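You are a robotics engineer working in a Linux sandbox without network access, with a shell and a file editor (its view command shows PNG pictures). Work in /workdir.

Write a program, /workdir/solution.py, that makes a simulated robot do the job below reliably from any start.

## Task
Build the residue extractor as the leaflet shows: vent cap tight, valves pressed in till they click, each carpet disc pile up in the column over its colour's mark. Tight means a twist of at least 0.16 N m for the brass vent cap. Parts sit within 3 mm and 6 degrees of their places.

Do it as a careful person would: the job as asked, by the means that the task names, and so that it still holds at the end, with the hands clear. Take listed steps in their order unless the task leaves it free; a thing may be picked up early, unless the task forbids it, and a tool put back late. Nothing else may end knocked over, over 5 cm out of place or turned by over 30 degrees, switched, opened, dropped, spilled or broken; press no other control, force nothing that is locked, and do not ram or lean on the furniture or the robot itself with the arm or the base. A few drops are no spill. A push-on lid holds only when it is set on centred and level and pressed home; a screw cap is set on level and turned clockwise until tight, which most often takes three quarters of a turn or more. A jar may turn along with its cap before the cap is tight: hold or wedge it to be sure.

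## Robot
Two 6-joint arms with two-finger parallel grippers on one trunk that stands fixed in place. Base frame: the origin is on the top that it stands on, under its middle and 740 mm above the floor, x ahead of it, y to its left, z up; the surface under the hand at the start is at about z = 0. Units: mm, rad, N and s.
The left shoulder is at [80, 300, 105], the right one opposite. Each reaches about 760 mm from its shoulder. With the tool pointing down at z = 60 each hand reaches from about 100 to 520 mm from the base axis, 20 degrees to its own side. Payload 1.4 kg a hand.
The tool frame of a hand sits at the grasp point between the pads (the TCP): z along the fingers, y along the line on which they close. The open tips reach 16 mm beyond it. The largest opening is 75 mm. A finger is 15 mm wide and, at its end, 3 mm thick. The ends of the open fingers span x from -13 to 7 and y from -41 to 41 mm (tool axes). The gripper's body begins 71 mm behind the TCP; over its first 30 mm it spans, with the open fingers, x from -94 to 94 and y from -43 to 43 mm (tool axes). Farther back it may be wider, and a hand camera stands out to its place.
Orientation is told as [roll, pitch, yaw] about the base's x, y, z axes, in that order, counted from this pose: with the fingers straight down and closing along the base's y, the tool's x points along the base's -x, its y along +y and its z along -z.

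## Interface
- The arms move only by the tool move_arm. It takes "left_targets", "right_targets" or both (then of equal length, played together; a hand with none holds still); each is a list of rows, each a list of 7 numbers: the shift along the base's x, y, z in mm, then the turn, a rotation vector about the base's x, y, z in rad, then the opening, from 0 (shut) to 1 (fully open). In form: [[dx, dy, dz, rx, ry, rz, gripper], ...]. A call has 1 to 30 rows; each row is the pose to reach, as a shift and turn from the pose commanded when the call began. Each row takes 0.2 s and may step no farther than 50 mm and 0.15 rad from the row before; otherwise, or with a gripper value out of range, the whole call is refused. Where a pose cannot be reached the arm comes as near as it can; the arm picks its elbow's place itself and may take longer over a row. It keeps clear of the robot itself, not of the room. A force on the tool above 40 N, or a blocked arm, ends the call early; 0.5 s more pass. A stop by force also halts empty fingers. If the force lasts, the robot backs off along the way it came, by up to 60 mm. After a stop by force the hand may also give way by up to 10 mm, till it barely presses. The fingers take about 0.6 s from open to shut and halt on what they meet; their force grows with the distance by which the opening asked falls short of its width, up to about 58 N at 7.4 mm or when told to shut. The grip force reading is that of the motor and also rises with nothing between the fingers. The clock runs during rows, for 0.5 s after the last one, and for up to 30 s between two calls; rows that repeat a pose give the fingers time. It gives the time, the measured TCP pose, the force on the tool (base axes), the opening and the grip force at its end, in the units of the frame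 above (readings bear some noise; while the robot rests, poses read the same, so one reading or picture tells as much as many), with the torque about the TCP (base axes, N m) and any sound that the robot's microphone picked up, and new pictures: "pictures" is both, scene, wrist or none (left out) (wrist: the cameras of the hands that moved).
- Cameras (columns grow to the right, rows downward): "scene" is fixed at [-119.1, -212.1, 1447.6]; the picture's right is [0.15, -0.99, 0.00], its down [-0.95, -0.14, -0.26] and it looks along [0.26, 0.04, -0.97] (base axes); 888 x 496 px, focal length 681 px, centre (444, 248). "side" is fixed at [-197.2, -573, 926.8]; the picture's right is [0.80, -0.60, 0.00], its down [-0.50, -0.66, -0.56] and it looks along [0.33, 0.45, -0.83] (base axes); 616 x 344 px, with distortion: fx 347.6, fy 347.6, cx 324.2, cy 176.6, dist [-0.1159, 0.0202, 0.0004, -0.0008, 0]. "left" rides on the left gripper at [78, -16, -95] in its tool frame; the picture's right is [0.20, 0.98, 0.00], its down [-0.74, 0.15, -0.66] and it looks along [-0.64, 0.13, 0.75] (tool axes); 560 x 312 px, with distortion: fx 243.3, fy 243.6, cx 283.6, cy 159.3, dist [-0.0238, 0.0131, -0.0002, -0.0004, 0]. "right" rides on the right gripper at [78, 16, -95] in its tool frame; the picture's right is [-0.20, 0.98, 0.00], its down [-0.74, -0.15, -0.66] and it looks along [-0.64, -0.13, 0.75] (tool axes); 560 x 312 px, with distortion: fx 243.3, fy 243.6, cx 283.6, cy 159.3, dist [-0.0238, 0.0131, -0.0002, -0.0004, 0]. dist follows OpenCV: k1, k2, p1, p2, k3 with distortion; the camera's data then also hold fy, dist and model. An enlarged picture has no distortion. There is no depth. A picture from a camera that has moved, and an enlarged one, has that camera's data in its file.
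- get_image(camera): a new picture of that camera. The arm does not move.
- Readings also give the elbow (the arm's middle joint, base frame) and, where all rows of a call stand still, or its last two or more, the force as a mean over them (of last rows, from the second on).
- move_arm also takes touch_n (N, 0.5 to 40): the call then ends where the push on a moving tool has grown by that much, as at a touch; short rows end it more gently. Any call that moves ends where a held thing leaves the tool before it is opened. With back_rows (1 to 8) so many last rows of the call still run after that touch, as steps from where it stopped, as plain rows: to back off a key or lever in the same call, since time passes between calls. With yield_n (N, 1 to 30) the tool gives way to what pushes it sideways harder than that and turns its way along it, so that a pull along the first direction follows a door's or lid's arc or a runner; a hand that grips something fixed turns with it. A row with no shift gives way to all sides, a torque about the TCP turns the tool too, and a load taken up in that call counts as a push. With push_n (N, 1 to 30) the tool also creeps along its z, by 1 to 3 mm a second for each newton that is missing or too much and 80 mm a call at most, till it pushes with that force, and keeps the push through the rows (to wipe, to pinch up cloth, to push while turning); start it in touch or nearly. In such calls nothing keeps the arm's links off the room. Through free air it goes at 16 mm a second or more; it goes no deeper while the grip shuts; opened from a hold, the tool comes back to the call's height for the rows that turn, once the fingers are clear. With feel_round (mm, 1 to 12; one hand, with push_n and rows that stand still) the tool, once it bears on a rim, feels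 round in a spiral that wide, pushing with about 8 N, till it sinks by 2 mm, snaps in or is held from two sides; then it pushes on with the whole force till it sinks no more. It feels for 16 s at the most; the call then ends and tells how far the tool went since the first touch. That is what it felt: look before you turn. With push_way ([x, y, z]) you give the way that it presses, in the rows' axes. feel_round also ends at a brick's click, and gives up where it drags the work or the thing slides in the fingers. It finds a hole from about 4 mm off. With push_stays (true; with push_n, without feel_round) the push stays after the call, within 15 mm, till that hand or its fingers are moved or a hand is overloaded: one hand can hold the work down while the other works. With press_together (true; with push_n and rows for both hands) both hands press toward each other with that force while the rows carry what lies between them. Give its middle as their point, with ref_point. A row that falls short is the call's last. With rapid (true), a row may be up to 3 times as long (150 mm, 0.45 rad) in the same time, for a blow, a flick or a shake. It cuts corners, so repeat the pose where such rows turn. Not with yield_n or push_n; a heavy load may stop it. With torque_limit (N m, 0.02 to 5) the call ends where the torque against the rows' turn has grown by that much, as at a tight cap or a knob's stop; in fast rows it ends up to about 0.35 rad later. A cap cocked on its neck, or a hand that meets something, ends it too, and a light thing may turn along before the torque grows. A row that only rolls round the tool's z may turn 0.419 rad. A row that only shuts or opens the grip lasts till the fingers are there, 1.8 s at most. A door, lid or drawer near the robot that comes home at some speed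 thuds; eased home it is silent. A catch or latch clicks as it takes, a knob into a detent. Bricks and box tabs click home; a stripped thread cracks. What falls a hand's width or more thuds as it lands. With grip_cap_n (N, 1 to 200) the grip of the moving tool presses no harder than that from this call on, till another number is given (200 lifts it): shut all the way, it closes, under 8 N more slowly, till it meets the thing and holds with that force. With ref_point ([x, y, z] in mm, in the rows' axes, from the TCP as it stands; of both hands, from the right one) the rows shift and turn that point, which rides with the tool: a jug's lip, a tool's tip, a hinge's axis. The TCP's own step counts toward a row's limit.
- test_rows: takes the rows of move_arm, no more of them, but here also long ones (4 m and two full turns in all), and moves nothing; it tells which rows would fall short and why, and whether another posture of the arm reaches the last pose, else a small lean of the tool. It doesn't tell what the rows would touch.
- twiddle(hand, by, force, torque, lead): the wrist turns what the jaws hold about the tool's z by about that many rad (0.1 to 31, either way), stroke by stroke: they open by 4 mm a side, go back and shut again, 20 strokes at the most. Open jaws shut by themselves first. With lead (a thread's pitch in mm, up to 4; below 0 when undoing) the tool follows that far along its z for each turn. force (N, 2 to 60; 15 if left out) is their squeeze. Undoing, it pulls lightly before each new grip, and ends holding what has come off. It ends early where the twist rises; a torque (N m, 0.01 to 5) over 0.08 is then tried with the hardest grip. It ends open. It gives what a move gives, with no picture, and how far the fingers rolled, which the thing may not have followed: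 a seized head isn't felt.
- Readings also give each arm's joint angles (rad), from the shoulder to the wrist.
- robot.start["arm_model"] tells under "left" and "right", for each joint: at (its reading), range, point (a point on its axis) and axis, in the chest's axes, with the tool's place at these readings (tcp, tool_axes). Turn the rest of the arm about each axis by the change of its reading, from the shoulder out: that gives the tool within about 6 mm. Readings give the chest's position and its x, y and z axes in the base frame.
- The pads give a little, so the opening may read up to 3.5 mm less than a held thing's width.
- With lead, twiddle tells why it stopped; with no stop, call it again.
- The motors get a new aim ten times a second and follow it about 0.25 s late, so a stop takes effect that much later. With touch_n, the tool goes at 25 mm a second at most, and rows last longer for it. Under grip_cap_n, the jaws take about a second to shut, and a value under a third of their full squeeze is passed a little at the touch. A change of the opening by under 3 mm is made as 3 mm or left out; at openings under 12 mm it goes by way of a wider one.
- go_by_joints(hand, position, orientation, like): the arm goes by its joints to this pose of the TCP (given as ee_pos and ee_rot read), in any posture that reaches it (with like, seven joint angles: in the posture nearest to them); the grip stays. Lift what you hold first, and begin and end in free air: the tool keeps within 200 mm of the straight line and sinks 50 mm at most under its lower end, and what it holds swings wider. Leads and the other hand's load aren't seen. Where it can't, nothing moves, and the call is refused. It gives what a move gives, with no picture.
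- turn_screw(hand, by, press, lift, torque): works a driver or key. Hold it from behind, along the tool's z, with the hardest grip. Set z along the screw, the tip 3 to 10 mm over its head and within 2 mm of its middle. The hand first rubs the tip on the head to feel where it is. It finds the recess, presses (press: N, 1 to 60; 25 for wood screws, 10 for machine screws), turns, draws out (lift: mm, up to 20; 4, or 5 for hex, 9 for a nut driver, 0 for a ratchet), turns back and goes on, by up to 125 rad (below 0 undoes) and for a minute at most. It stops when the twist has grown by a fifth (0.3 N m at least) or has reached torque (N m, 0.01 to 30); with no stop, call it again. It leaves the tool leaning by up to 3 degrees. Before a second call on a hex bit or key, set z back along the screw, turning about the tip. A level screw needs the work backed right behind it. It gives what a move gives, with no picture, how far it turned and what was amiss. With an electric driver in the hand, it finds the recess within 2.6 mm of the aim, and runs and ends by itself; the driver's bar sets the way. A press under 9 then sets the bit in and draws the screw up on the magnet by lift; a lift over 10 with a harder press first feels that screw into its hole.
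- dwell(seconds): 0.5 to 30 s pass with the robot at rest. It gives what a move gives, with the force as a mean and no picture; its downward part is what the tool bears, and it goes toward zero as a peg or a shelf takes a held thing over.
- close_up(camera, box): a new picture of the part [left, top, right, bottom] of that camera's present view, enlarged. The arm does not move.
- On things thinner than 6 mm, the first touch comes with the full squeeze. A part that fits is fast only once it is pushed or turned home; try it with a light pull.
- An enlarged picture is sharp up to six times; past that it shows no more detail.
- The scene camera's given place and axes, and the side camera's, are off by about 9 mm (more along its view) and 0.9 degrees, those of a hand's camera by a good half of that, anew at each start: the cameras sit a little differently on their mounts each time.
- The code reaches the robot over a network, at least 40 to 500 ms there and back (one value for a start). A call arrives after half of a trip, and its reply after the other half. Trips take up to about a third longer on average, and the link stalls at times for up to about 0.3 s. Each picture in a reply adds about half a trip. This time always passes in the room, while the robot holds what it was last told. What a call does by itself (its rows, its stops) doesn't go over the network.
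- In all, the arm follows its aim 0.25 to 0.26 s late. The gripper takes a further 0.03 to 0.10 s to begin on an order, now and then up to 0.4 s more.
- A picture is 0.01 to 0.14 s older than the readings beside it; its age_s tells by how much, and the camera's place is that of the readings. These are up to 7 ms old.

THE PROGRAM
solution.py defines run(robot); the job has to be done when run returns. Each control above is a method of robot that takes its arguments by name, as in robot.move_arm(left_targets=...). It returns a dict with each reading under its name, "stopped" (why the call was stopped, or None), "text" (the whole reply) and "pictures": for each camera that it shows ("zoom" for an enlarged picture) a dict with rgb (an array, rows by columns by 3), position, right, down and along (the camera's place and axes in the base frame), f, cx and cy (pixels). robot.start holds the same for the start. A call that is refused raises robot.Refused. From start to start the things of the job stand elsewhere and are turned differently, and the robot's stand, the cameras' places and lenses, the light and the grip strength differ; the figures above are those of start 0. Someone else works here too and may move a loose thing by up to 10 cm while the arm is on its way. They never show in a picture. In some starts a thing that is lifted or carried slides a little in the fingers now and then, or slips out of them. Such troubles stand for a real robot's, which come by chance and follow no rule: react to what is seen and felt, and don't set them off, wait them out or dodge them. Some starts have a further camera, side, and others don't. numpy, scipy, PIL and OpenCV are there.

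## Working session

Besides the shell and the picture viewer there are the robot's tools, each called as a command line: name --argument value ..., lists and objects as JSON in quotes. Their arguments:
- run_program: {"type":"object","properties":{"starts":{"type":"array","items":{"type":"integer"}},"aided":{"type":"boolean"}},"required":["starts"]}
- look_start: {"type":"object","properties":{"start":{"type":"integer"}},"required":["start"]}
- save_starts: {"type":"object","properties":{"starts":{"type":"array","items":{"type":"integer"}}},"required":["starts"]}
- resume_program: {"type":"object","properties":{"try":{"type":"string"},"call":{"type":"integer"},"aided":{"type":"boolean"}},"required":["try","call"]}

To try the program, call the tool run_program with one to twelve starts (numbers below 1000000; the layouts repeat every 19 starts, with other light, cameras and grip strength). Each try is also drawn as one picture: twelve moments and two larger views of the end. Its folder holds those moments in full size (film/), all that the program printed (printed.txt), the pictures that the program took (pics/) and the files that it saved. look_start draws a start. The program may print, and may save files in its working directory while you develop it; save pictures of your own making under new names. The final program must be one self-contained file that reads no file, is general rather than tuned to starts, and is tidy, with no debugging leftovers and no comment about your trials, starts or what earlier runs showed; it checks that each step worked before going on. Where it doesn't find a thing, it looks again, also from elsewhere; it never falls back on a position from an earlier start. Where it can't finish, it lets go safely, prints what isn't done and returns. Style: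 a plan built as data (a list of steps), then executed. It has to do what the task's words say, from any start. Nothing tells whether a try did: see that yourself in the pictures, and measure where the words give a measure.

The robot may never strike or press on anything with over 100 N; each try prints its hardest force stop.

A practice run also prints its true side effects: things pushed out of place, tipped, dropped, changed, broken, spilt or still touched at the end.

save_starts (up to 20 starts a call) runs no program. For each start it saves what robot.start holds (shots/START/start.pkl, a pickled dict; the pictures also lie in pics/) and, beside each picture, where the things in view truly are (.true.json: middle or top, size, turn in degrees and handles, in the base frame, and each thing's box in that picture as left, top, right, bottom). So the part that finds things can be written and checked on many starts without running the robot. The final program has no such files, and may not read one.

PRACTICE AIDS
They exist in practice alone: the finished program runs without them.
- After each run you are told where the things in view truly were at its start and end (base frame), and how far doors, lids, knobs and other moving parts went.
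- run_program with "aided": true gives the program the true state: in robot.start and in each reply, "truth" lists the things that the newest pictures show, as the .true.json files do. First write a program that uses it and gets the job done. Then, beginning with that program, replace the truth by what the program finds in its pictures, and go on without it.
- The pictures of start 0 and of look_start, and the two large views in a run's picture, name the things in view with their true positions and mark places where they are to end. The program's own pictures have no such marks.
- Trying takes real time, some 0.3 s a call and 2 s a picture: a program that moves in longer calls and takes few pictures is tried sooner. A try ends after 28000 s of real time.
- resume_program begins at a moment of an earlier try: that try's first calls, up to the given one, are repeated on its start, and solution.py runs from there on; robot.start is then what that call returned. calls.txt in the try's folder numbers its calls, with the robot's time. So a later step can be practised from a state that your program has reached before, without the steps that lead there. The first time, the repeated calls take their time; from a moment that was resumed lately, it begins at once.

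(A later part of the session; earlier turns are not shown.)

```bash
cd /workdir/src; cat p4_vision.py p5_body.py
```

```text
# ------------------------------------------------------- fitting to pictures

def camera_pose(picture):
    left, _, right = np.linalg.svd(np.c_[picture["right"], picture["down"], picture["along"]])
    return frame(picture["position"], left @ right)


class View:
    """An undistorted picture, and the node of the camera that took it."""

    def __init__(self, picture, camera):
        self.camera, self.focal = camera, float(picture["f"])
        self.centre = np.array([picture["cx"], picture["cy"]]) - 0.5
        image = np.ascontiguousarray(picture["rgb"][:, :, :3])
        self.size = np.array(image.shape[1::-1])
        if "dist" in picture:
            ideal = np.array([[self.focal, 0, self.centre[0]], [0, self.focal, self.centre[1]], [0, 0, 1]])
            real = ideal.copy()
            real[1, 1] = picture["fy"]
            maps = cv2.initUndistortRectifyMap(real, np.array(picture["dist"]), None, ideal,
                                               image.shape[1::-1], cv2.CV_32FC1)
            image = cv2.remap(image, *maps, cv2.INTER_CUBIC, borderMode=cv2.BORDER_REPLICATE)
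        self.image = image
        self.smooth = cv2.GaussianBlur(image.astype(np.float32), (0, 0), 0.8)
        self.levels = {}

    @property
    def eye(self):
        return self.camera.pose[:3, 3]

    def project(self, points):
        """Pixels and depths of points."""
        local = carry(inverse(self.camera.pose), points)
        return local[..., :2] / np.maximum(local[..., 2:], 5) * self.focal + self.centre, local[..., 2]

    def rays(self, pixels):
        flat = (np.asarray(pixels, float) - self.centre) / self.focal
        return np.concatenate([flat, np.ones_like(flat[..., :1])], -1) @ self.camera.pose[:3, :3].T

    def inside(self, pixels, border=3):
        return ((pixels > border) & (pixels < self.size - 1 - border)).all(-1)

    def scale(self, point):
        """Pixels per mm at a point."""
        return self.focal / max(60.0, float(self.project(point)[1]))

    def level(self, shrink):
        """The picture shrunk by a whole factor: colours, edge directions, noise."""
        if shrink not in self.levels:
            small = self.smooth
            if shrink > 1:
                width, height = self.size // shrink
                small = cv2.resize(small[:height * shrink, :width * shrink], (width, height),
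                                   interpolation=cv2.INTER_AREA)
                small = cv2.GaussianBlur(small, (0, 0), 0.6)
            gx, gy = (cv2.Sobel(small, -1, *order, scale=1 / 8) for order in ((1, 0), (0, 1)))
            xx, yy, xy = (cv2.transform(g, np.full((1, 3), 1 / 3)) for g in (gx * gx, gy * gy, gx * gy))
            noise = 0.6 + 1.6 * math.sqrt(np.percentile((xx + yy)[::4, ::4], 40))
            ways = np.dstack([xx - yy, 2 * xy]) / (xx + yy + noise ** 2)[..., None]
            self.levels[shrink] = small, cv2.GaussianBlur(ways, (0, 0), 0.8), noise
        return self.levels[shrink]

    def edge_peaks(self, pixels, normals, reach, shrink):
        """Offsets and weights of the edges met along each normal."""
        image, ways, noise = self.level(shrink)
        half = math.ceil(reach / shrink) + 2
        steps = np.arange(-half, half + 1)
        places = ((pixels + 0.5) / shrink - 0.5)[:, None] + normals[:, None] * steps[:, None]
        along = normals[:, None, ::-1] * [-1.3, 1.3]
        profile = sum(sample(image, places + side * along) for side in (-1, 0, 1)) / 3
        slope = np.sqrt(((profile[:, 2:] - profile[:, :-2]) ** 2).mean(2)) / 2
        before, peak, after = slope[:, :-2], slope[:, 1:-1], slope[:, 2:]
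        way = sample(ways, places[:, 2:-2])
        agreement = (way * doubled(normals)[:, None]).sum(2) / (norm(way, axis=2) + 1e-6)
        weights = ((peak >= before) & (peak > after)) * peak ** 2 / (peak ** 2 + noise ** 2)
        weights *= np.clip(2 * agreement - 1, 0, 1) * (0.8 + 0.12 * np.log1p(peak))
        fraction = np.clip(0.5 * (before - after) / (before - 2 * peak + after - 1e-6), -0.5, 0.5)
        return (steps[2:-2] + fraction) * shrink, weights


def sample(image, pixels):
    return cv2.remap(image, pixels.astype(np.float32), None, cv2.INTER_LINEAR,
                     borderMode=cv2.BORDER_REPLICATE)


def doubled(normals):
    """Directions with their angle doubled, so that opposite ones are equal."""
    x, y = normals[..., 0], normals[..., 1]
    return np.stack([x * x - y * y, 2 * x * y], -1).astype(np.float32)


def shift_scores(ways, pixels, normals, reach):
    """How well the edges agree with the picture at each shift up to the reach."""
    side, corners = 2 * reach + 1, np.round(pixels).astype(int) - reach
    scores = np.zeros((side, side), np.float32)
    if len(pixels):
        low = corners.min(0)
        size = (corners.max(0) - low + side).tolist()
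        window = cv2.warpAffine(ways, np.c_[np.eye(2), -low], size, flags=cv2.INTER_NEAREST)
        first, second = cv2.split(window)
        for (x, y), (a, b) in zip((corners - low).tolist(), (doubled(normals) / len(pixels)).tolist()):
            scores += a * first[y:y + side, x:x + side] + b * second[y:y + side, x:x + side]
    return scores


def peaks(scores, count, apart):
    """The highest local maxima of a map as (value, column, row)."""
    top = cv2.dilate(scores, np.ones((2 * apart + 1,) * 2, np.uint8))
    rows, columns = np.nonzero((scores >= top) & (scores > 0))
    order = np.argsort(-scores[rows, columns])[:count]
    return [(float(scores[rows[i], columns[i]]), columns[i], rows[i]) for i in order]


class Trace:
    """The edges of a shape that a view can see, as points with image normals."""

    def __init__(self, view, shape, pose, blockers, spacing=4.0, most=360, cropped=True):
        self.view, self.pivot = view, carry(pose, shape.middle)
        step = spacing / view.scale(self.pivot)
        points, ways = shape.edges(carry(inverse(pose), view.eye), step)
        points, ways = carry(pose, points), ways @ pose[:3, :3].T
        pixels, depths = view.project(points)
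        run = view.project(points + 0.1 * ways)[0] - pixels
        length = norm(run, axis=1)
        framed = view.inside(pixels) if cropped else True
        seen = np.flatnonzero(framed & (depths > 20) & (length * depths > 0.03 * view.focal))
        seen = seen[::1 + len(seen) // (2 * most)]
        seen = seen[~shape.solids.moved(pose).grown(-0.3).hide(points[seen], view.eye)]
        bare = len(seen)
        seen = seen[~blockers.hide(points[seen], view.eye)]
        self.open_share = len(seen) / max(bare, 1)
        self.points, self.pixels = points[seen], pixels[seen]
        self.normals = run[seen, ::-1] * [1, -1] / length[seen, None]

    def __len__(self):
        return len(self.points)

    def motion(self):
        """Pixel motion of each point with a twist about the pivot (n x 2 x 6)."""
        camera = self.view.camera.pose
        local = carry(inverse(camera), self.points)
        slant = local[:, :2, None] / local[:, 2:, None]
        shift = (camera[:3, :2].T - slant * camera[:3, 2]) * self.view.focal / local[:, 2:, None]
        return np.concatenate([shift, np.cross((self.points - self.pivot)[:, None], shift)], 2)


@dataclass
class Fit:
    """A fitted pose, the information behind it, and the share of its edges that
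    were found: of all (support), and of those in the least found direction (weakest)."""
    pose: np.ndarray
    support: float = 0.0
    count: int = 0
    twist: np.ndarray = None
    information: np.ndarray = None
    pull: np.ndarray = None
    surprise: float = 0.0
    weakest: float = 0.0

    @property
    def merit(self):
        return (2 * self.support + self.weakest) / 3 - 0.004 * self.surprise


def rough_twists(trace, prior, count):
    """Likely starts for a fit, and their blur: a search within the prior."""
    motion = trace.motion()
    centroid = motion.mean(0)
    spread = centroid @ prior @ centroid.T + np.eye(2) * 1e-3
    extent = float(norm(trace.pixels.std(0)))
    reach = 3.2 * math.sqrt(np.linalg.eigvalsh(spread)[1])
    shrink = int(np.clip(round(min(extent / 22, reach / 6)), 1, 4))
    gain = prior @ centroid.T @ np.linalg.inv(spread)
    values, vectors = np.linalg.eigh(prior - gain @ centroid @ prior)
    rest = vectors * np.sqrt(np.maximum(values, 0))
    _, sizes, modes = np.linalg.svd(np.einsum("ni,nij->nj", trace.normals, motion) @ rest, False)
    grids = []
    for size, most in zip(sizes / math.sqrt(len(trace)), (4, 1)):
        steps = min(most, int(2.2 * size / (1.8 * shrink) + 0.4))
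        grids.append(np.arange(-steps, steps + 1) * 2.2 / (steps + 0.5))
    reach = int(np.clip(reach / shrink + 1, 2, 70))
    shifts = np.moveaxis(np.mgrid[-reach:reach + 1, -reach:reach + 1][::-1], 0, -1) * shrink
    cost = np.einsum("...i,ij,...j", shifts, np.linalg.inv(spread + np.eye(2) * shrink ** 2), shifts)
    some, found = slice(None, None, 1 + len(trace) // 110), []
    for mix in itertools.product(*grids):
        twist = rest @ (modes[:2].T @ mix)
        pixels = (trace.pixels[some] + motion[some] @ twist + 0.5) / shrink - 0.5
        scores = shift_scores(trace.view.level(shrink)[1], pixels, trace.normals[some], reach)
        scores *= np.exp(-0.012 * (cost + np.dot(mix, mix))).astype(np.float32)
        found += [(value, shifts[y, x], twist + gain @ shifts[y, x]) for value, x, y in peaks(scores, count, 2)]
    chosen = []
    for value, shift, twist in sorted(found, key=lambda item: -item[0]):
        if all(norm(shift - other) > 2.5 * shrink and value > 0.7 * best for best, other, _ in chosen):
            chosen.append((value, shift, twist))
    return [twist for _, _, twist in chosen[:count]] or [np.zeros(6)], 2.4 * shrink


def refine(view, shape, start, prior, blockers, twist, blur):
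    """Draws the model's edges onto those of the picture, coarse to fine."""
    pivot, stiffness = carry(start, shape.middle), np.linalg.inv(prior)
    finest = max(0.9, 0.22 * view.scale(pivot))
    blur = max(blur, 1.5 * finest)
    for width in [*np.geomspace(blur, finest, 1 + math.ceil(math.log(blur / finest) / 0.45)), finest]:
        trace = Trace(view, shape, nudged(start, twist, pivot), blockers)
        if len(trace) < 12:
            return Fit(start)
        slopes = np.einsum("ni,nij->nj", trace.normals, trace.motion())
        offsets, weights = view.edge_peaks(trace.pixels, trace.normals, 2.5 * width, max(1, int(width / 2.2)))
        change = np.zeros(6)
        for _ in range(3):
            at = slopes @ change
            match = weights * np.exp(-0.5 * ((offsets - at[:, None]) / width) ** 2)
            target = (match ** 3 * offsets).sum(1) / ((match ** 3).sum(1) + 1e-12)
            trust = np.minimum(match.max(1), 1)
            weighted = slopes.T * trust / (1.5 * width) ** 2
            information, pull = weighted @ slopes, weighted @ (target - at)
            step = np.linalg.solve(information + stiffness, pull - stiffness @ (twist + change))
            change, pull = change + step, pull - information @ step
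        twist = twist + change
    shares = eigh(trace.normals.T * trust @ trace.normals, trace.normals.T @ trace.normals + np.eye(2))[0]
    return Fit(nudged(start, twist, pivot), float(trust.mean()), len(trace), twist, information,
               pull, float(twist @ stiffness @ twist), float(shares[0]))


def fit_shape(view, shape, start, prior, blockers, tries=3):
    """The best fit of a shape near a starting pose with the given covariance."""
    trace = Trace(view, shape, start, blockers)
    if len(trace) < 12:
        return Fit(start)
    prior = prior + np.diag([1e-3] * 3 + [1e-7] * 3)
    twists, blur = rough_twists(trace, prior, tries)
    return max((refine(view, shape, start, prior, blockers, twist, blur) for twist in twists),
               key=lambda fit: fit.merit)


# ------------------------------------------------------------ Kalman filter

class Filter:
    """The joint covariance of the errors of all nodes."""

    def __init__(self):
        self.covariance, self.nodes = np.zeros((0, 0)), []

    def enrol(self, node, count):
        size = len(self.covariance)
        self.covariance = np.pad(self.covariance, (0, count))
        self.nodes.append(node)
        return slice(size, size + count)

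    def fade(self, slot, sigmas, keep=0.0):
        """Keeps a share of what is known of some errors and renews the rest."""
        keep = np.broadcast_to(keep, len(sigmas))
        self.covariance[slot] *= keep[:, None]
        self.covariance[:, slot] *= keep
        self.covariance[slot, slot] += np.diag(np.square(sigmas) * (1 - keep ** 2))

    def relation(self, node, camera, pivot):
        """How a node moves against a camera with the errors, and that covariance."""
        slopes = node.twists(pivot) - camera.twists(pivot)
        return slopes, slopes @ self.covariance @ slopes.T

    def absorb(self, node, camera, shape, fit):
        """Takes in a fit that began at the node's present pose."""
        start, eye = node.pose, camera.pose
        pivot = carry(start, shape.middle)
        slopes, prior = self.relation(node, camera, pivot)
        sight = pivot - eye[:3, 3]
        floor = np.diag([0.12 ** 2] * 3 + [(0.2 / shape.radius) ** 2] * 3)
        floor[:3, :3] += np.outer(sight, sight) * (0.06 / shape.radius) ** 2
        soften = np.linalg.inv(np.eye(6) + fit.information @ floor)
        information = soften @ fit.information
        gain = self.covariance @ slopes.T @ np.linalg.inv(np.eye(6) + information @ prior)
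        errors = gain @ soften @ (fit.information @ fit.twist + fit.pull)
        self.correct(errors)
        reached = twist_between(start, eye @ inverse(camera.pose) @ node.pose, pivot)
        self.correct(gain @ information @ (slopes @ errors - reached))
        self.covariance -= gain @ information @ slopes @ self.covariance
        self.covariance = (self.covariance + self.covariance.T) / 2

    def correct(self, errors):
        for node in self.nodes:
            node.correct(errors[node.slot])


class Node:
    """An uncertain pose, given relative to a parent node or to the base frame."""

    def __init__(self, estimator, pose, sigmas, parent=None, middle=(0, 0, 0)):
        self.estimator, self.middle = estimator, middle
        self.slot = estimator.enrol(self, 6)
        self.put(pose, sigmas, parent)

    def put(self, pose, sigmas, parent=None):
        """Starts afresh from a pose; the sigmas are along the parent's axes."""
        self.parent = parent
        self.local = inverse(parent.pose) @ pose if parent else pose
        self.estimator.fade(self.slot, sigmas)

    @property
    def pose(self):
        return self.parent.pose @ self.local if self.parent else self.local

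    @property
    def centre(self):
        return carry(self.pose, self.middle)

    def twists(self, point):
        if self.parent:
            slopes, axes = self.parent.twists(point), self.parent.pose[:3, :3]
        else:
            slopes, axes = np.zeros((6, len(self.estimator.covariance))), np.eye(3)
        slopes[:, self.slot] = np.block([[axes, cross_matrix(self.centre - point) @ axes],
                                         [np.zeros((3, 3)), axes]])
        return slopes

    def correct(self, twist):
        self.local = nudged(self.local, twist, carry(self.local, self.middle))


class Wrist:
    """The tool of an arm: its joint readings plus a model of their errors.

    The error of a joint is a sum of five terms: an offset, two that vary with
    the angle, the backlash, and a remainder that is forgotten as the arm moves.
    """

    USUAL = np.array([0.0, 0.4, 1.5, 1.0, 0.0, 0.0])
    SIGMAS = np.radians(np.outer([1.4, 1.3, 0.7, 0.05, 0.16], np.ones(6))).ravel()
    BACKLASH = math.radians(0.12)

    def __init__(self, estimator, side, joints):
        self.estimator, self.side, self.joints = estimator, side, joints
        self.play, self.weights = np.zeros(6), np.outer([0, 0, 0, -self.BACKLASH, 0], np.ones(6))
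        self.slot = estimator.enrol(self, 30)
        estimator.fade(self.slot, self.SIGMAS)
        self.correct(np.zeros(30))

    def terms(self, joints):
        away = joints - self.USUAL
        return np.array([np.ones(6), np.sin(away), 1 - np.cos(away), self.play, np.ones(6)])

    def error_at(self, joints):
        return (self.weights * self.terms(joints)).sum(0)

    def reading_for(self, angles):
        return angles - self.error_at(angles - self.error_at(angles))

    def read(self, joints):
        moved = joints - self.joints
        moved[np.abs(moved) < 0.0004] = 0
        keep = np.ones((5, 6))
        keep[4] = np.exp(-np.sqrt(np.abs(moved) / 0.15 + np.abs(moved).sum() / 3))
        self.estimator.fade(self.slot, self.SIGMAS, keep.ravel())
        self.joints, self.play = joints, np.clip(self.play + moved / self.BACKLASH / 2, -1, 1)
        self.correct((self.weights * (keep - 1)).ravel())

    def twists(self, point):
        slopes = np.zeros((6, len(self.estimator.covariance)))
        twists = joint_twists(self.side, self.angles, point)
        slopes[:, self.slot] = np.tile(twists, 5) * self.terms(self.joints).ravel()
        return slopes

    def correct(self, errors):
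        self.weights = self.weights + errors.reshape(5, 6)
        self.angles = self.joints + self.error_at(self.joints)
        self.pose = tool_pose(self.side, self.angles)
# ------------------------------------------------------- the robot's own body

FULL_OPENING = 75.0
FINGER_TIP, FINGER_FRONT = 15.5, 7.0


def finger_back(z):
    return np.interp(z, (-60, -50, -40, -20, 0, FINGER_TIP), (-96, -90, -66, -42, -20, -6))


def finger_thickness(z):
    return np.interp(z, (-60, -42, -12, FINGER_TIP), (27, 20, 7.7, 2.8))


@lru_cache(maxsize=64)
def finger_shape(opening):
    """The fingers as the hand's own camera sees them, in the tool frame."""
    tip, outer, knee = (5.8, 0.1, 14.3), (6.5, 2.8, 14.9), (6.6, 7.7, -13.4)
    heel, waist = (-6.4, 0.1, 14), [(6.6, 1.4, -13.4), (-29.2, 0.7, -13.4), (-29.2, 5, -13.4)]
    root = list(itertools.product((7, -70), (3, 28), (-62,)))
    shape = Shape().box((-98, 12), (-43, 43), (-86, -61))
    for sign in (-1, 1):
        def placed(*corners):
            return (np.array(corners) + [0, opening / 2, 0]) * [1, sign, 1]
        shape.line(*placed((6.9, 19.7, -43), knee, outer, tip, heel, (-36.3, 0.8, -22)))
        shape.bulk(placed(tip, outer, knee, heel, (-6.4, 2.8, 14), *waist))
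        shape.bulk(placed(knee, *waist, *root))
    return shape


@lru_cache(maxsize=64)
def finger_balls(opening):
    balls = []
    for z in (14, 11, 7.5, 3.5, -1, -6, -12, -19, -28, -38, -50):
        radius = finger_thickness(z) / 2
        back, front = finger_back(z) + radius, FINGER_FRONT - radius
        for x in (back, *spaced([back], [front], 2 * radius + 1)[:, 0]):
            balls += [(x, sign * (opening / 2 + radius), z, radius) for sign in (-1, 1)]
    return np.array(balls)


@lru_cache(maxsize=2)
def palm_balls(side):
    rail = [(x, y, -73, 16) for x in (-85, -64, -43, -22, -1) for y in (-31, -10, 10, 31)]
    motor = [(-44, 0, -105, 34), (-44, 0, -135, 34), (-86, 0, -98, 18), (-44, 0, -166, 40)]
    stalk = [(x, -side * x / 5, -121, 14) for x in (-5, 15, 35, 55)]
    return np.array(rail + motor + stalk + [(84, -17 * side, -108, 22)], float)


def link_balls(frames):
    """Balls along the upper arm (first five) and the forearm."""
    upper = [(0, 0, z, 42) for z in np.linspace(50, 264, 5)]
    fore = [(-60, 0, z, 38) for z in np.linspace(30, 245, 6)]
    return np.vstack([carry_balls(frames[1], np.array(upper)), carry_balls(frames[2], np.array(fore))])


def arm_balls(side, joints, opening):
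    frames = joint_frames(side, joints)
    hand = np.vstack([palm_balls(side), finger_balls(round(opening))[-24:]])
    return np.vstack([link_balls(frames), carry_balls(frames[-1], hand)])


def ball_gap(one, other):
    apart = norm(one[:, None, :3] - other[:, :3], axis=2)
    return float((apart - one[:, 3:] - other[:, 3]).min())


def ball_solids(balls):
    """Solids that enclose the balls."""
    planes = np.repeat(Shape().box((-1, 1), (-1, 1), (-1, 1)).solids.planes, len(balls), axis=0)
    planes[..., 3] = -np.einsum("nfi,ni->nf", planes[..., :3], balls[:, :3]) - balls[:, 3:]
    return Solids(planes, balls * [1, 1, 1, 1.25], np.ones(len(balls), bool))


def stand_shape():
    """The camera post and the turrets of the arms."""
    shape = Shape().turned((47, 0), (47, 22), (30, 22), (30, 900))
    for side in SIDES.values():
        x, y, _ = arm_root(side)
        shape.turned((38, 0), (38, 50), (58, 60), (58, 145), at=(x, y))
    return shape


STAND = stand_shape().solids
```

```bash
cd /workdir/src; cat p6_search.py p7_hand.py
```

```text
# --------------------------------------------------------- searching a picture

RESTING_TILTS = {"valve": (90, 0, 180), "column": (0, 82, 180), "vial": (0, 90),
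                 "disc": (0, 180, 90), "cap": (0, 180, 90)}
COLOURFUL = ("valve", "disc", "cap")
SPOTS = np.array([(x, y, 0.0) for x in range(-20, 800, 20) for y in range(-940, 760, 20)
                  if math.hypot(x - 60, abs(y) - 300) < 720])


def resting(kind, tilt, yaw=0.0):
    """The pose of a part that rests on the table with its middle over the origin."""
    shape, pose = SHAPES[kind], turn(2, yaw) @ turn(1, math.radians(tilt))
    x, y, _ = carry(pose, shape.middle)
    return shifted(pose, (-x, -y, -carry(pose, shape.wires[:, :3])[:, 2].min()))


def overhead(view, spots, height, grain):
    """The view as if its camera looked straight down: a shift on the table is one in it."""
    low, high = spots[:, :2].min(0), spots[:, :2].max(0)
    size = ((high - low) / grain).astype(int) + 1
    flat = np.mgrid[:size[0], :size[1]].T * grain * [1, -1] + [low[0], high[1]]
    pixels, depths = view.project(np.dstack([flat, np.full(flat.shape[:2], height)]))
    source = cv2.GaussianBlur(view.image, (0, 0), 0.4 * grain * view.scale(spots.mean(0)))
    centre = (view.eye[:2] - flat[0, 0]) * [1, -1] / grain + 0.5
    top = View({"rgb": sample(source, pixels), "f": (view.eye[2] - height) / grain, "cx": centre[0], "cy": centre[1]},
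               SimpleNamespace(pose=frame(view.eye, np.diag([1.0, -1.0, -1.0]))))
    top.level(1)[1][~view.inside(pixels) | (depths < 20)] = 0
    return top


def busy_spots(view, spots, kind):
    """Those of the spots near which the picture has edges and, if the part has them, colours."""
    image, ways, _ = view.level(2)
    sign = norm(ways, axis=2) > 0.5
    if kind in COLOURFUL:
        balanced = image / view.camera.white + 1
        sign &= np.ptp(balanced, axis=2) > 0.17 * balanced.max(2)
    size = 2 * int(8 * view.scale(spots.mean(0))) + 1
    share = cv2.blur(sign.astype(np.float32), (size, size))
    return spots[sample(share, view.project(spots + UP * 10)[0][None] / 2)[0] > 0.02]


def likely_poses(view, kind, spots):
    """Resting poses near the spots, those first at which the part's edges match best."""
    shape, found = SHAPES[kind], []
    grain, border = float(np.clip(shape.radius / 28, 0.9, 4)), shape.radius * 1.6 + 25
    for tilt in RESTING_TILTS.get(kind, (0,)):
        height = carry(resting(kind, tilt), shape.middle)[2]
        top = overhead(view, np.vstack([spots - border, spots + border]), height, grain)
        reach = float(np.clip(1.3 * grain * (view.eye[2] - height) / height, 20, 40 * grain))
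        circle = np.pi if kind in ("rack", "lid", "plate", "strip") else 2 * np.pi
        upright = kind in RESTING_TILTS and tilt % 180 == 0
        yaws = np.linspace(0, circle, 1 if upright else int(circle * shape.radius / grain / 4), endpoint=False)
        rests = [resting(kind, tilt, yaw) for yaw in yaws if kind != "leaflet" or math.cos(yaw) > 0.2]
        blocks = (spots - spots.min(0)) // (2 * reach)
        for block in np.unique(blocks, axis=0):
            near = spots[(blocks == block).all(1)]
            place, steps = (near.min(0) + near.max(0)) / 2, int((np.ptp(near, axis=0).max() / 2 + 14) / grain)
            maps = []
            for rest in rests:
                trace = Trace(top, shape, shifted(rest, place), NOTHING, 3.0, 50, cropped=False)
                scores = shift_scores(top.level(1)[1], trace.pixels, trace.normals, steps)
                maps.append(scores * min(1, len(trace) / 25))
            for value, x, y in peaks(np.max(maps, axis=0), 3, 6):
                rest = rests[int(np.argmax([scores[y, x] for scores in maps]))]
                found.append((value, shifted(rest, place + np.array([x - steps, steps - y, 0]) * grain)))
    return [pose for value, pose in sorted(found, key=lambda item: -item[0]) if value > 0.2]


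def chroma(colour):
    return np.asarray(colour, float) / np.mean(colour)


def tint_of(colour):
    """The name of a colour that is given relative to the table around it."""
    name = min(TINTS, key=lambda name: norm(chroma(colour) - chroma(TINTS[name])))
    if name == "grey":
        return "white" if colour.mean() > 1.08 else "dark" if colour.mean() < 0.75 else "grey"
    return name


def colours_at(view, points, blockers):
    """The colours of those of the points that the view can see."""
    pixels, depths = view.project(points)
    seen = view.inside(pixels) & (depths > 20) & ~blockers.hide(points, view.eye)
    return sample(view.smooth, pixels[None])[0][seen] + 1.0


def table_white(view, blockers):
    """The colour cast of a camera, from the greyest spots of the table ahead."""
    colours = colours_at(view, SPOTS[norm(SPOTS - [300, 0, 0], axis=1) < 420], blockers)
    colours = np.vstack([np.ones(3), colours / colours.mean(1, keepdims=True)])
    return np.median(colours[np.argsort(colours.std(1))[:len(colours) * 2 // 3 + 1]], axis=0)


def patch_colours(view, shape, pose, blockers):
    """The colour of each patch of a shape; None where too little of it shows."""
    blockers = Solids.join([blockers, shape.solids.moved(pose).grown(-0.5)])
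    angles = np.arange(0, 2 * np.pi, 0.15)
    around = np.c_[np.cos(angles), np.sin(angles), 0 * angles] * (shape.radius + 12)
    table = colours_at(view, around + carry(pose, shape.middle) * [1, 1, 0], blockers)
    light = view.camera.white * (np.median(table.mean(1)) if len(table) > 4 else np.median(view.smooth[::8, ::8]))
    found = []
    for spots, _ in shape.patches:
        points, normals = carry(pose, spots[:, :3]), spots[:, 3:] @ pose[:3, :3].T
        facing = normals @ unit(view.eye - points.mean(0)) > 0.4
        colours = colours_at(view, points[facing], blockers) if facing.any() else []
        found.append(np.median(colours, axis=0) / light if len(colours) >= 8 else None)
    return found


def has_its_colours(view, shape, pose, blockers):
    colours = patch_colours(view, shape, pose, blockers)
    right = [tint_of(colour) in tints for colour, (_, tints) in zip(colours, shape.patches) if colour is not None]
    return any(right) and all(right)
# ------------------------------------------------------------ driving an arm

WEIGHTS = {"rack": 0.8, "lid": 1.6, "cap": 0.4}


class Trouble(Exception):
    """A step that did not go as it should."""


class Hand:
    """One arm with its gripper and camera.

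    The joints stick and trail their aim. So the aim leads each joint by its
    friction band while it moves, and returns to the band's middle at rest.
    """

    BAND = np.array([0.009, 0.018, 0.019, 0.02, 0.019, 0.014])
    RESPONSE = np.array([0.38, 0.55, 0.55, 0.33, 0.33, 0.38])
    STIFFNESS = np.array([80.0, 80.0, 80.0, 10.0, 10.0, 10.0]) * 1000

    def __init__(self, cell, name):
        self.cell, self.name, self.side = cell, name, SIDES[name]
        start = cell.robot.start
        self.wrist = Wrist(cell.filter, self.side, self.read_joints(start))
        self.camera = Node(cell.filter, camera_pose(start["pictures"][name]),
                           [4.5] * 3 + [0.005] * 3, self.wrist, (0, 0, 0))
        self.lens = View(start["pictures"][name], self.camera)
        self.leads = np.array([-self.BAND, self.BAND])
        self.aim, self.squeeze = None, None
        self.load, self.load_width = None, 0.0
        self.read(start)
        self.grip = self.opening

    def read_joints(self, reply):
        """Joint angles, from their coarse readings sharpened by the tool's pose."""
        a, b, _, c, d, e, f = reply[self.name + "_joint angles"]
        joints = np.array([-self.side * a, b, c, d, -self.side * (e - np.pi / 2), -self.side * f])
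        axes = Rotation.from_euler("xyz", reply[self.name + "_ee_rot"]).as_matrix() @ FINGERS_DOWN
        told, pose = frame(reply[self.name + "_ee_pos"], axes), tool_pose(self.side, joints)
        weights = np.repeat([0.006, 1.0], 3)
        slopes = joint_twists(self.side, joints, pose[:3, 3]) * weights[:, None]
        miss = twist_between(pose, told, pose[:3, 3]) * weights
        return joints + np.linalg.solve(slopes.T @ slopes + np.eye(6), slopes.T @ miss)

    def read(self, reply):
        self.wrist.read(self.read_joints(reply))
        self.opening = float(reply[self.name + "_opening"])

    @property
    def pose(self):
        return self.wrist.pose

    @property
    def joints(self):
        return self.wrist.angles

    @property
    def sag(self):
        return self.sag_at(self.joints)

    def sag_at(self, joints):
        if not self.load:
            return np.zeros(6)
        return self.bias(joints, UP * WEIGHTS.get(self.load.kind, 0.1), carry(self.load.local, self.load.middle))

    @property
    def rest_aim(self):
        return self.wrist.joints + self.leads.mean(0) + self.sag

    def take_aim(self):
        """Tells the arm to stay where it is, after which its aim is known."""
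        self.aim = self.rest_aim
        pose = tool_pose(self.side, self.aim)
        angles = Rotation.from_matrix(pose[:3, :3] @ FINGERS_DOWN).as_euler("xyz")
        self.cell.call("go_by_joints", hand=self.name, position=pose[:3, 3].tolist(),
                       orientation=angles.tolist())

    def send(self, aims, **options):
        """Runs through the joint aims, a row each, split where a row is too long."""
        if self.aim is None:
            self.take_aim()
        stops, last = [], tool_pose(self.side, self.aim)
        for start, end in zip([self.aim, *aims], aims):
            for count in itertools.count(1):
                part = [start + (end - start) * (i + 1) / count for i in range(count)]
                poses = [tool_pose(self.side, aim) for aim in part]
                steps = np.array([twist_between(a, b, a[:3, 3]) for a, b in zip([last, *poses], poses)])
                if norm(steps[:, :3], axis=1).max() < 48 and norm(steps[:, 3:], axis=1).max() < 0.145:
                    break
            stops, last = stops + list(zip(part, poses)), poses[-1]
        if self.squeeze:
            options["grip_cap_n"] = self.squeeze
        for first in range(0, len(stops), 30):
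            batch, origin = stops[first:first + 30], tool_pose(self.side, self.aim)
            rows = [[*twist_between(origin, pose, origin[:3, 3]).tolist(), min(1.0, self.grip / FULL_OPENING)]
                    for _, pose in batch]
            reply = self.cell.call("move_arm", **{self.name + "_targets": rows}, **options)
            self.aim = batch[-1][0]
            if reply["stopped"]:
                self.aim = self.wrist.joints
                raise Trouble(f"the {self.name} arm was stopped: {reply['stopped']}")
        return reply

    def bias(self, joints, force, point=(0, 0, 0)):
        """The shift of the aim that makes a point in the tool frame push with a force."""
        place = carry(tool_pose(self.side, joints), point)
        return joint_twists(self.side, joints, place)[:3].T @ force / self.STIFFNESS

    def glide(self, path, hold=3, free=True, force=None, point=(0, 0, 0), relax=True):
        """Follows true joint angles and comes to rest at the last of them."""
        path = [self.wrist.reading_for(joints) for joints in path]
        aims, way, last = [], np.zeros(6), self.wrist.joints
        for joints in path:
            moving = np.abs(joints - last) > 0.0008
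            way, last = np.where(moving, np.sign(joints - last), way), np.where(moving, joints, last)
            aims.append(joints + self.leads.mean(0) + way * (self.leads[1] - self.leads[0]) / 2)
        aims += [aims[-1]] * (hold - 1) + [path[-1] + self.leads.mean(0)] * relax
        if force is not None:
            aims = [aim + self.bias(aim, force, point) for aim in aims]
        reply = self.send([aim + self.sag_at(aim) for aim in aims])
        if free and hold >= 3:
            self.learn(way, 0.45 * np.clip(path[-1] - self.wrist.joints, -0.012, 0.012))
        return reply

    def line(self, target, step=8.0):
        """Joint angles along the straight line to a tool pose."""
        start = self.pose
        twists = spaced(np.zeros(6), twist_between(start, target, start[:3, 3]), [step] * 3 + [step / 120] * 3)
        path = solve_joints(self.side, np.array([nudged(start, twist, start[:3, 3]) for twist in twists]))
        if joint_room(path).min() < 0:
            raise Trouble(f"the {self.name} arm cannot keep to a straight line")
        return path

    def pulse(self, change):
        """A brief tug that moves stuck joints by a small, bounded amount."""
        way, before = np.sign(change), self.wrist.joints
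        tug = np.where(way > 0, self.leads[1], self.leads[0]) + way * 0.003 + change / self.RESPONSE
        self.send([np.where(way != 0, before + self.sag + tug, self.rest_aim), self.rest_aim + change])
        short = (change - (self.wrist.joints - before)) / self.RESPONSE
        self.learn(way, 0.7 * np.clip(short, -0.016, 0.016))

    def learn(self, way, shift):
        """Shifts the edges of the friction bands that the joints just ran on."""
        self.leads += shift * np.array([way < 0, way > 0]) + 0.4 * shift * np.array([way > 0, way < 0])
        middle, half = self.leads.mean(0), (self.leads[1] - self.leads[0]) / 2
        self.leads = np.clip(middle, -0.04, 0.04) + np.outer([-1, 1], np.clip(half, 0.6 * self.BAND, 1.7 * self.BAND))

    def small_step(self, point, twist, scales):
        """The joint change for a small twist about a point. It moves as few joints
        as it can, since each one that comes unstuck lands a little off."""
        slopes = scales @ joint_twists(self.side, self.joints, point)
        wanted, best = scales @ twist, (math.inf, None)
        for used in map(np.array, itertools.product((0, 1), repeat=6)):
            part = slopes * used
            change = np.linalg.solve(part.T @ part + np.eye(6) * 100, part.T @ wanted)
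            cost = np.sum((part @ change - wanted) ** 2) + np.sum((part * (0.0007 + 0.2 * np.abs(change))) ** 2)
            best = min(best, (cost + 100 * change @ change, change), key=lambda item: item[0])
        return best[1]

    def steer(self, miss, scales, tries=7):
        """Nudges the arm till the scaled twist that miss() gives is within one.
        Tells whether it had to move at all."""
        for attempt in range(tries):
            point, twist = miss()
            if np.abs(scales @ twist).max() < 1:
                return attempt > 0
            change = self.small_step(point, twist, scales)
            if np.abs(change).max() > 0.016:
                self.glide([self.joints + change])
            elif change.any():
                self.pulse(change)
        return True

    def set_fingers(self, opening, squeeze=None):
        self.grip, self.squeeze = opening, squeeze or self.squeeze
        if self.aim is None:
            self.take_aim()
        return self.send([self.aim] * 2)
```

```bash
cd /workdir/src; cat p8_planner.py p9_cell.py
```

```text
# ---------------------------------------------------------------- planning

class Space:
    """What one arm has to keep clear of."""

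    def __init__(self, cell, hand, without=(), ceiling=0.0):
        self.side, self.ground = hand.side, ceiling
        self.solids = Solids.join([STAND] + [thing.solids for thing in cell.things
                                             if thing not in without and thing is not hand.load])
        other = cell.other(hand)
        self.other = arm_balls(other.side, other.joints, other.opening)

    def clearance(self, joints, opening, load=None, limit=25.0, floor=True):
        """Room around the arm, with a load given as balls in the tool frame."""
        frames = joint_frames(self.side, joints)
        fingers = carry_balls(frames[-1], finger_balls(round(opening)))
        palm, links = carry_balls(frames[-1], palm_balls(self.side)), link_balls(frames)
        groups = [fingers, palm, links[4:]] + ([] if load is None else [carry_balls(frames[-1], load)])
        room = min(limit, ball_gap(np.vstack([palm[::3], links[3:]]), self.other) - 25,
                   ball_gap(palm, links[:5]))
        for balls in groups:
            if floor or balls is palm:
                room = min(room, (balls[:, 2] - balls[:, 3]).min() - self.ground)
            if room > 0:
                room = self.solids.clearance(balls, room)
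        return room

    def route(self, start, goal, opening, load=None):
        """Joint waypoints from start to goal, well clear of everything, or None."""
        if joint_room(goal) < 0:
            return None
        ends = [(tool_pose(self.side, joints)[:3, 3], self.clearance(joints, opening, load))
                for joints in (start, goal)]

        @lru_cache(maxsize=None)
        def is_clear(a, b, margin):
            for joints in spaced(a, b, (0.03, 0.035, 0.04, 0.06, 0.08, 0.15)):
                place = tool_pose(self.side, joints)[:3, 3]
                need = min(margin, *(room - 2 + 0.15 * norm(place - end) for end, room in ends))
                if joint_room(joints) < 0 or self.clearance(joints, opening, load, margin) < need:
                    return False
            return True

        def raised(joints):
            yield joints
            for lift in (0.12, 0.25, 0.45, 0.7):
                yield joints - np.eye(6)[1] * lift
                yield np.clip(joints + lift * np.array([0, -1.2, 0.5, 0.2, 0, 0]), JOINT_LOW + 0.1, JOINT_HIGH - 0.1)

        routes = [[start, a, b, goal] for a in raised(start) for b in raised(goal)]
        routes += [[start, a, np.r_[a[0], FOLDED[1:]], np.r_[b[0], FOLDED[1:]], b, goal]
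                   for _, a, b, _ in routes]
        routes.sort(key=lambda way: norm(np.diff(way, axis=0) * [1, 1, 1, 0.6, 0.6, 0.4], axis=1).sum())
        for margin in (24.0, 10.0):
            for way in routes:
                legs = [(tuple(a), tuple(b)) for a, b in zip(way, way[1:]) if norm(b - a) > 1e-6]
                if all(is_clear(a, b, margin) for a, b in sorted(legs, key=lambda leg: math.dist(*leg))):
                    return [np.array(b) for _, b in legs]
        return None


FOLDED = np.array([0.0, -0.55, 2.15, 0.9, 0.0, 0.0])
PARKED, PARTS_HEIGHT = 0.6, 75.0


def vantages(hand, point):
    """Joint angles from which a hand's camera sees a point past the fingers, its places, and costs."""
    mount = inverse(hand.camera.local)
    cameras = np.array([
        frame(point) @ turn(2, bearing) @ turn(1, math.radians(dip)) @ turn(0, roll) @ frame((-distance, 0, 0))
        @ frame(axes=[[0, 0, 1], [-1, 0, 0], [0, -1, 0]]) @ turn(0, -0.22)
        for bearing in np.arange(0, 6.28, 0.35) for dip in (25, 40, 55, 70, 85)
        for roll in np.arange(0, 6.28, 0.524) for distance in (250, 320, 400, 500)])
    joints, eyes = solve_joints(hand.side, cameras @ mount), cameras[:, :3, 3]
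    costs = posture_cost(joints) + 0.15 * np.abs(joints - hand.joints).max(1) + norm(eyes - point, axis=1) / 400
    costs[(cameras @ mount)[:, 2, 3] < PARTS_HEIGHT + 40] = math.inf
    return joints, eyes, np.nan_to_num(costs, nan=math.inf, posinf=math.inf)


@dataclass(frozen=True)
class Hold:
    """A place on a part where the pads can bear, about an axis along its z."""
    width: float
    span: tuple
    heights: tuple
    leans: range
    depths: tuple = (12.5, 9.0)
    at: tuple = (0, 0)
    turns: tuple = (0,)
    cost: float = 0.0


ALL_ROUND = tuple(range(0, 360, 15))
HOLDS = {
    "cap": [Hold(27.4, (0, 15), (10,), range(-56, 180, 8))],
    "vial": [Hold(22, (0, 56), (50, 45), range(-56, 100, 8))],
    "valve": [Hold(19, (11, 34), (27, 23), range(-96, 140, 8))],
    "column": [Hold(28.8, (54.6, CUP_RIM), (60.5,), range(-96, 140, 8))],
    "disc": [Hold(19.5, (0, 13), (10, 7), range(-176, 180, 8), (13.5, 11.5))],
    "rack": [Hold(5.6, (30, 61.7), (53,), range(-32, 48, 8), (9.0,), turns=(90,)),
             Hold(26.8, (30, 61.7), (53,), range(-32, 48, 8), (9.0,), cost=0.6)],
    "lid": [Hold(27.6, (13.5, 27.7), (22, 24), range(-32, 48, 8), (12.5, 10.5))],
}


@dataclass
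class Grip:
    """The tool's pose in the frame of the part that it holds."""
    pose: np.ndarray
    width: float
    cost: float = 0.0

    @property
    def lean(self):
        return math.atan2(-self.pose[2, 0], -self.pose[2, 2])


def pad_contact(tool, hold):
    """The length of the held axis that lies on the pads, allowing for a miss."""
    heights = np.arange(*hold.span, 0.5)
    x, _, z = carry(inverse(tool), np.c_[np.tile(hold.at, (len(heights), 1)), heights]).T
    return min(0.5 * np.sum((z + dz < FINGER_TIP) & (z + dz > -8) & (x + dx < FINGER_FRONT)
                            & (x + dx > np.maximum(finger_back(z + dz), -13)))
               for dx, dz in ((1.2, 0), (-1.2, 0), (0, 1.2)))


@lru_cache(maxsize=None)
def grips_of(kind):
    grips, solids = [], SHAPES[kind].solids
    for hold in HOLDS[kind]:
        for height, lean, depth, spin in itertools.product(hold.heights, hold.leans, hold.depths, hold.turns):
            pad = (max(-3, (FINGER_FRONT + finger_back(depth)) / 2), 0, depth)
            tool = (frame((*hold.at, height)) @ turn(2, math.radians(spin)) @ turn(1, -math.radians(lean))
                    @ frame(axes=FINGERS_DOWN) @ inverse(frame(pad)))
            body = np.vstack([finger_balls(round(hold.width + 8)), palm_balls(1), palm_balls(-1)])
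            contact = pad_contact(tool, hold)
            if contact >= 3.5 and solids.clearance(carry_balls(tool, body)) > 1:
                grips.append(Grip(tool, hold.width, hold.cost + 0.08 * max(0, 12 - contact)))
    return grips


def symmetries(kind):
    return np.array([turn(2, math.radians(a)) for a in ((0, 180) if kind in ("rack", "lid") else ALL_ROUND)])


def posture_cost(joints):
    room = joint_room(joints)
    cost = (8 * np.maximum(0, 0.3 - room) ** 2 + 0.25 * joints[..., 4] ** 2 + 0.06 * joints[..., 5] ** 2
            + 2 * np.maximum(0, 0.9 - joints[..., 2]) ** 2)
    return np.where(room > 0.08, cost, math.inf)


@dataclass
class Stance:
    """The tool at a part, the offset from which it comes in, and the fingers' opening."""
    cost: float = math.inf
    pose: np.ndarray = None
    offset: np.ndarray = None
    opening: float = 0.0


class Berth:
    """The ways in which one arm can hold a part at one pose, and come straight off it."""

    def __init__(self, space, kind, pose, grips, rise, gaps, spins=None):
        self.space, self.grips, self.rise, self.gaps = space, grips, rise, gaps
        spins = symmetries(kind) if spins is None else spins
        self.tools = pose @ spins @ np.array([grip.pose for grip in grips])[:, None]
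        self.joints = solve_joints(space.side, self.tools)
        above = solve_joints(space.side, shifted(self.tools, UP * rise))
        self.rough = np.maximum(posture_cost(self.joints), posture_cost(above))
        for index, grip in enumerate(grips):
            tips = finger_balls(round(grip.width + 2 * gaps[-1]))[:20]
            for balls, least in ((tips, 0.8), (palm_balls(space.side), 2.0)):
                lowest = (self.tools[index, :, 2, :3] @ balls[:, :3].T - balls[:, 3]).min(1)
                self.rough[index, lowest + self.tools[index, :, 2, 3] < least] = math.inf
        self.rough[np.abs(above - self.joints).max(-1) > 1.0] = math.inf
        self.found = {}

    def stance(self, index):
        if index not in self.found:
            best = Stance()
            for spin in np.argsort(self.rough[index]):
                if self.rough[index, spin] >= best.cost - 0.15:
                    break
                for rank, gap in enumerate(self.gaps):
                    opening = self.grips[index].width + 2 * gap
                    cost = self.rough[index, spin] + 0.5 * rank + self.crowding(self.tools[index, spin], opening)
                    if cost < best.cost:
                        best = Stance(cost, self.tools[index, spin], UP * self.rise, opening)
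                    if best.cost < self.rough[index, spin] + 0.5 * (rank + 1):
                        break
            self.found[index] = best
        return self.found[index]

    def crowding(self, tool, opening):
        room = 9.0
        for height in (0, *spaced([0], [self.rise], 12)[:, 0]):
            joints = solve_joints(self.space.side, shifted(tool, UP * height))
            room = self.space.clearance(joints, opening, limit=room, floor=False)
            if not room > 0.8:
                return math.inf
        return 3.0 * (1 - room / 9) ** 2


def best_carry(source, target, bound=math.inf):
    """The cheapest grip that suits both berths: cost, grip and the two stances."""
    best = (bound, None, None, None)
    rough = source.rough.min(1) + target.rough.min(1) + [grip.cost for grip in source.grips]
    for index in np.argsort(rough):
        if not rough[index] < best[0] - 0.2:
            break
        grip = source.grips[index]
        cost = grip.cost + target.stance(index).cost
        if cost + source.rough[index].min() < best[0]:
            cost += source.stance(index).cost
            if cost < best[0]:
                best = (cost, grip, source.stance(index), target.stance(index))
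    return best
# -------------------------------------------------------------- the work cell

LEAST_MERIT = {"vial": 0.33, "base": 0.36, "plate": 0.36}


class Thing(Node):
    """A part or a fixture on the table."""

    def __init__(self, estimator, kind, pose, sigmas):
        self.kind, self.confirmed, self.fitted, self.pile = kind, False, False, None
        super().__init__(estimator, pose, sigmas, None, self.shape.middle)

    @property
    def shape(self):
        return SHAPES[self.kind]

    @property
    def solids(self):
        return self.shape.solids.moved(self.pose)

    @property
    def points(self):
        return carry(self.pose, self.shape.balls[:, :3])

    @property
    def small(self):
        return self.kind in RESTING_TILTS


class Cell:
    """The robot, its cameras and what is known of the things around it."""

    def __init__(self, robot):
        self.robot, self.filter, self.sounds = robot, Filter(), ""
        self.things = [Thing(self.filter, "foot", frame(arm_root(side) * [1, 1, 0]), [0.6] * 3 + [0.003] * 3)
                       for side in SIDES.values()]
        self.hands = [Hand(self, name) for name in SIDES]
        self.lenses = {hand.name: hand.lens for hand in self.hands}
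        self.fixed = [name for name in ("scene", "side") if name in robot.start["pictures"]]
        for name in self.fixed:
            picture = robot.start["pictures"][name]
            self.lenses[name] = View(picture, Node(self.filter, camera_pose(picture), [7, 7, 10] + [0.012] * 3))
        for lens in self.lenses.values():
            lens.camera.white = table_white(lens, self.blockers(lens))

    def other(self, hand):
        return self.hands[1 - self.hands.index(hand)]

    def all_of(self, *kinds):
        return [thing for thing in self.things if thing.kind in kinds]

    def call(self, name, **arguments):
        try:
            reply = getattr(self.robot, name)(**arguments)
        except self.robot.Refused as refusal:
            raise Trouble(f"{name} was refused: {refusal}") from None
        self.sounds += "".join(line for line in reply["text"].splitlines() if line.startswith("heard"))
        for hand in self.hands:
            if hand.name + "_ee_pos" in reply:
                hand.read(reply)
        return reply

    def picture(self, name, box=None):
        if box is None:
            return View(self.call("get_image", camera=name)["pictures"][name], self.lenses[name].camera)
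        reply = self.call("close_up", camera=name, box=[float(edge) for edge in box])
        return View(reply["pictures"]["zoom"], self.lenses[name].camera)

    def zoom(self, name, points, margin=0.0):
        """A picture enlarged to hold the points and a margin (mm) around them."""
        lens = self.lenses[name]
        pixels = np.clip(lens.project(points)[0], 0, lens.size)
        pad = margin * lens.scale(np.mean(points, 0))
        share = np.clip(((np.ptp(pixels, axis=0) + 2 * pad) / lens.size).max(), 0.18, 1)
        half = lens.size * share / 2
        middle = np.clip((pixels.min(0) + pixels.max(0)) / 2, half, lens.size - half)
        box = np.clip(np.r_[middle - half, middle + half], 0, np.tile(lens.size, 2))
        return self.picture(name, box if share < 0.85 else None)

    def blockers(self, view, thing=None, slack=0.0):
        """The solids that may stand between a camera and a thing."""
        groups = [STAND.grown(slack / 2)] + [other.solids.grown(0.3) for other in self.things if other is not thing]
        for hand in self.hands:
            if hand.camera is view.camera:
                opening = round(max(hand.opening, hand.load_width), 1)
                groups.append(finger_shape(opening).solids.moved(hand.pose).grown(0.7))
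                groups.append(ball_solids(link_balls(joint_frames(hand.side, hand.joints))[:8]))
            else:
                groups.append(ball_solids(arm_balls(hand.side, hand.joints, hand.opening)).grown(slack))
        return Solids.join(groups)

    def share_in_sight(self, view, thing):
        """How much of a thing's outline a view has in sight."""
        whole = Trace(view, thing.shape, thing.pose, NOTHING, 2.0, 100, cropped=False)
        seen = view.inside(whole.pixels) & ~self.blockers(view, thing).hide(whole.points, view.eye)
        return seen.sum() / max(len(whole), 20)

    def fit(self, view, thing):
        prior = self.filter.relation(thing, view.camera, thing.centre)[1]
        return fit_shape(view, thing.shape, thing.pose, prior, self.blockers(view, thing))

    def observe(self, view, thing):
        """Fits a thing in a view. A convincing fit goes into the filter, and its merit is returned."""
        fit = self.fit(view, thing)
        if fit.merit < LEAST_MERIT.get(thing.kind, 0.4) or fit.count < 25 or fit.surprise > 45:
            return 0.0
        self.filter.absorb(thing, view.camera, thing.shape, fit)
        return fit.merit

    def take_bearings(self, view):
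        """Fits the large things in a view, the clearest first; that corrects the camera."""
        shares = {thing: self.share_in_sight(view, thing) for thing in self.things if not thing.small}
        order = sorted(shares, key=lambda thing: (thing.kind in ("foot", "strip", "leaflet"), -shares[thing]))
        return [thing for thing in order if shares[thing] > 0.4 and self.observe(view, thing)]

    def find_fingers(self, hand, view):
        """Corrects the mount of a hand's camera by where it sees the fingers."""
        shape = finger_shape(round(hand.opening, 1))
        prior = self.filter.relation(hand.wrist, hand.camera, carry(hand.pose, shape.middle))[1]
        fit = fit_shape(view, shape, hand.pose, prior, NOTHING)
        if fit.support > 0.6:
            self.filter.absorb(hand.wrist, hand.camera, shape, fit)

    def travel(self, hand, goal, opening=None, ceiling=0.0):
        """Takes the arm through free air to the given joint angles."""
        load = hand.load and carry_balls(hand.load.local, hand.load.shape.balls)
        width = hand.opening if hand.load else max(hand.opening, opening or 0)
        way = Space(self, hand, ceiling=ceiling).route(hand.joints, goal, width, load)
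        if way is None:
            raise Trouble(f"no free path for the {hand.name} arm")
        if opening is not None:
            hand.grip = opening
        path = [hand.joints]
        for joints in way:
            path += list(spaced(path[-1], joints, 0.11))
            path.insert(-1, joints + 0.25 * (path[-2] - joints))
        hand.glide(path[1:] or [goal])

    def park(self, hand, swivel=PARKED):
        goal = np.r_[hand.side * swivel, FOLDED[1:]]
        if np.abs(hand.joints - goal).max() > 0.1:
            self.travel(hand, goal, ceiling=PARTS_HEIGHT)

    def face(self, hand, point, preference=None, ceiling=PARTS_HEIGHT):
        """Takes a hand to where its camera has a clear look at a point. Tells whether it could."""
        space = Space(self, hand, ceiling=ceiling)
        joints, eyes, costs = vantages(hand, point)
        costs = costs + (preference(joints, eyes) if preference else 0)
        tried = 0
        for index in np.argsort(costs)[:150]:
            target = point + unit(eyes[index] - point) * 35
            if (tried < 3 and costs[index] < math.inf and not space.solids.hide(target[None], eyes[index])[0]
                    and space.clearance(joints[index], FULL_OPENING) > 20):
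                tried += 1
                if space.route(hand.joints, joints[index], FULL_OPENING):
                    self.travel(hand, joints[index], FULL_OPENING, ceiling)
                    return True
        return False
```

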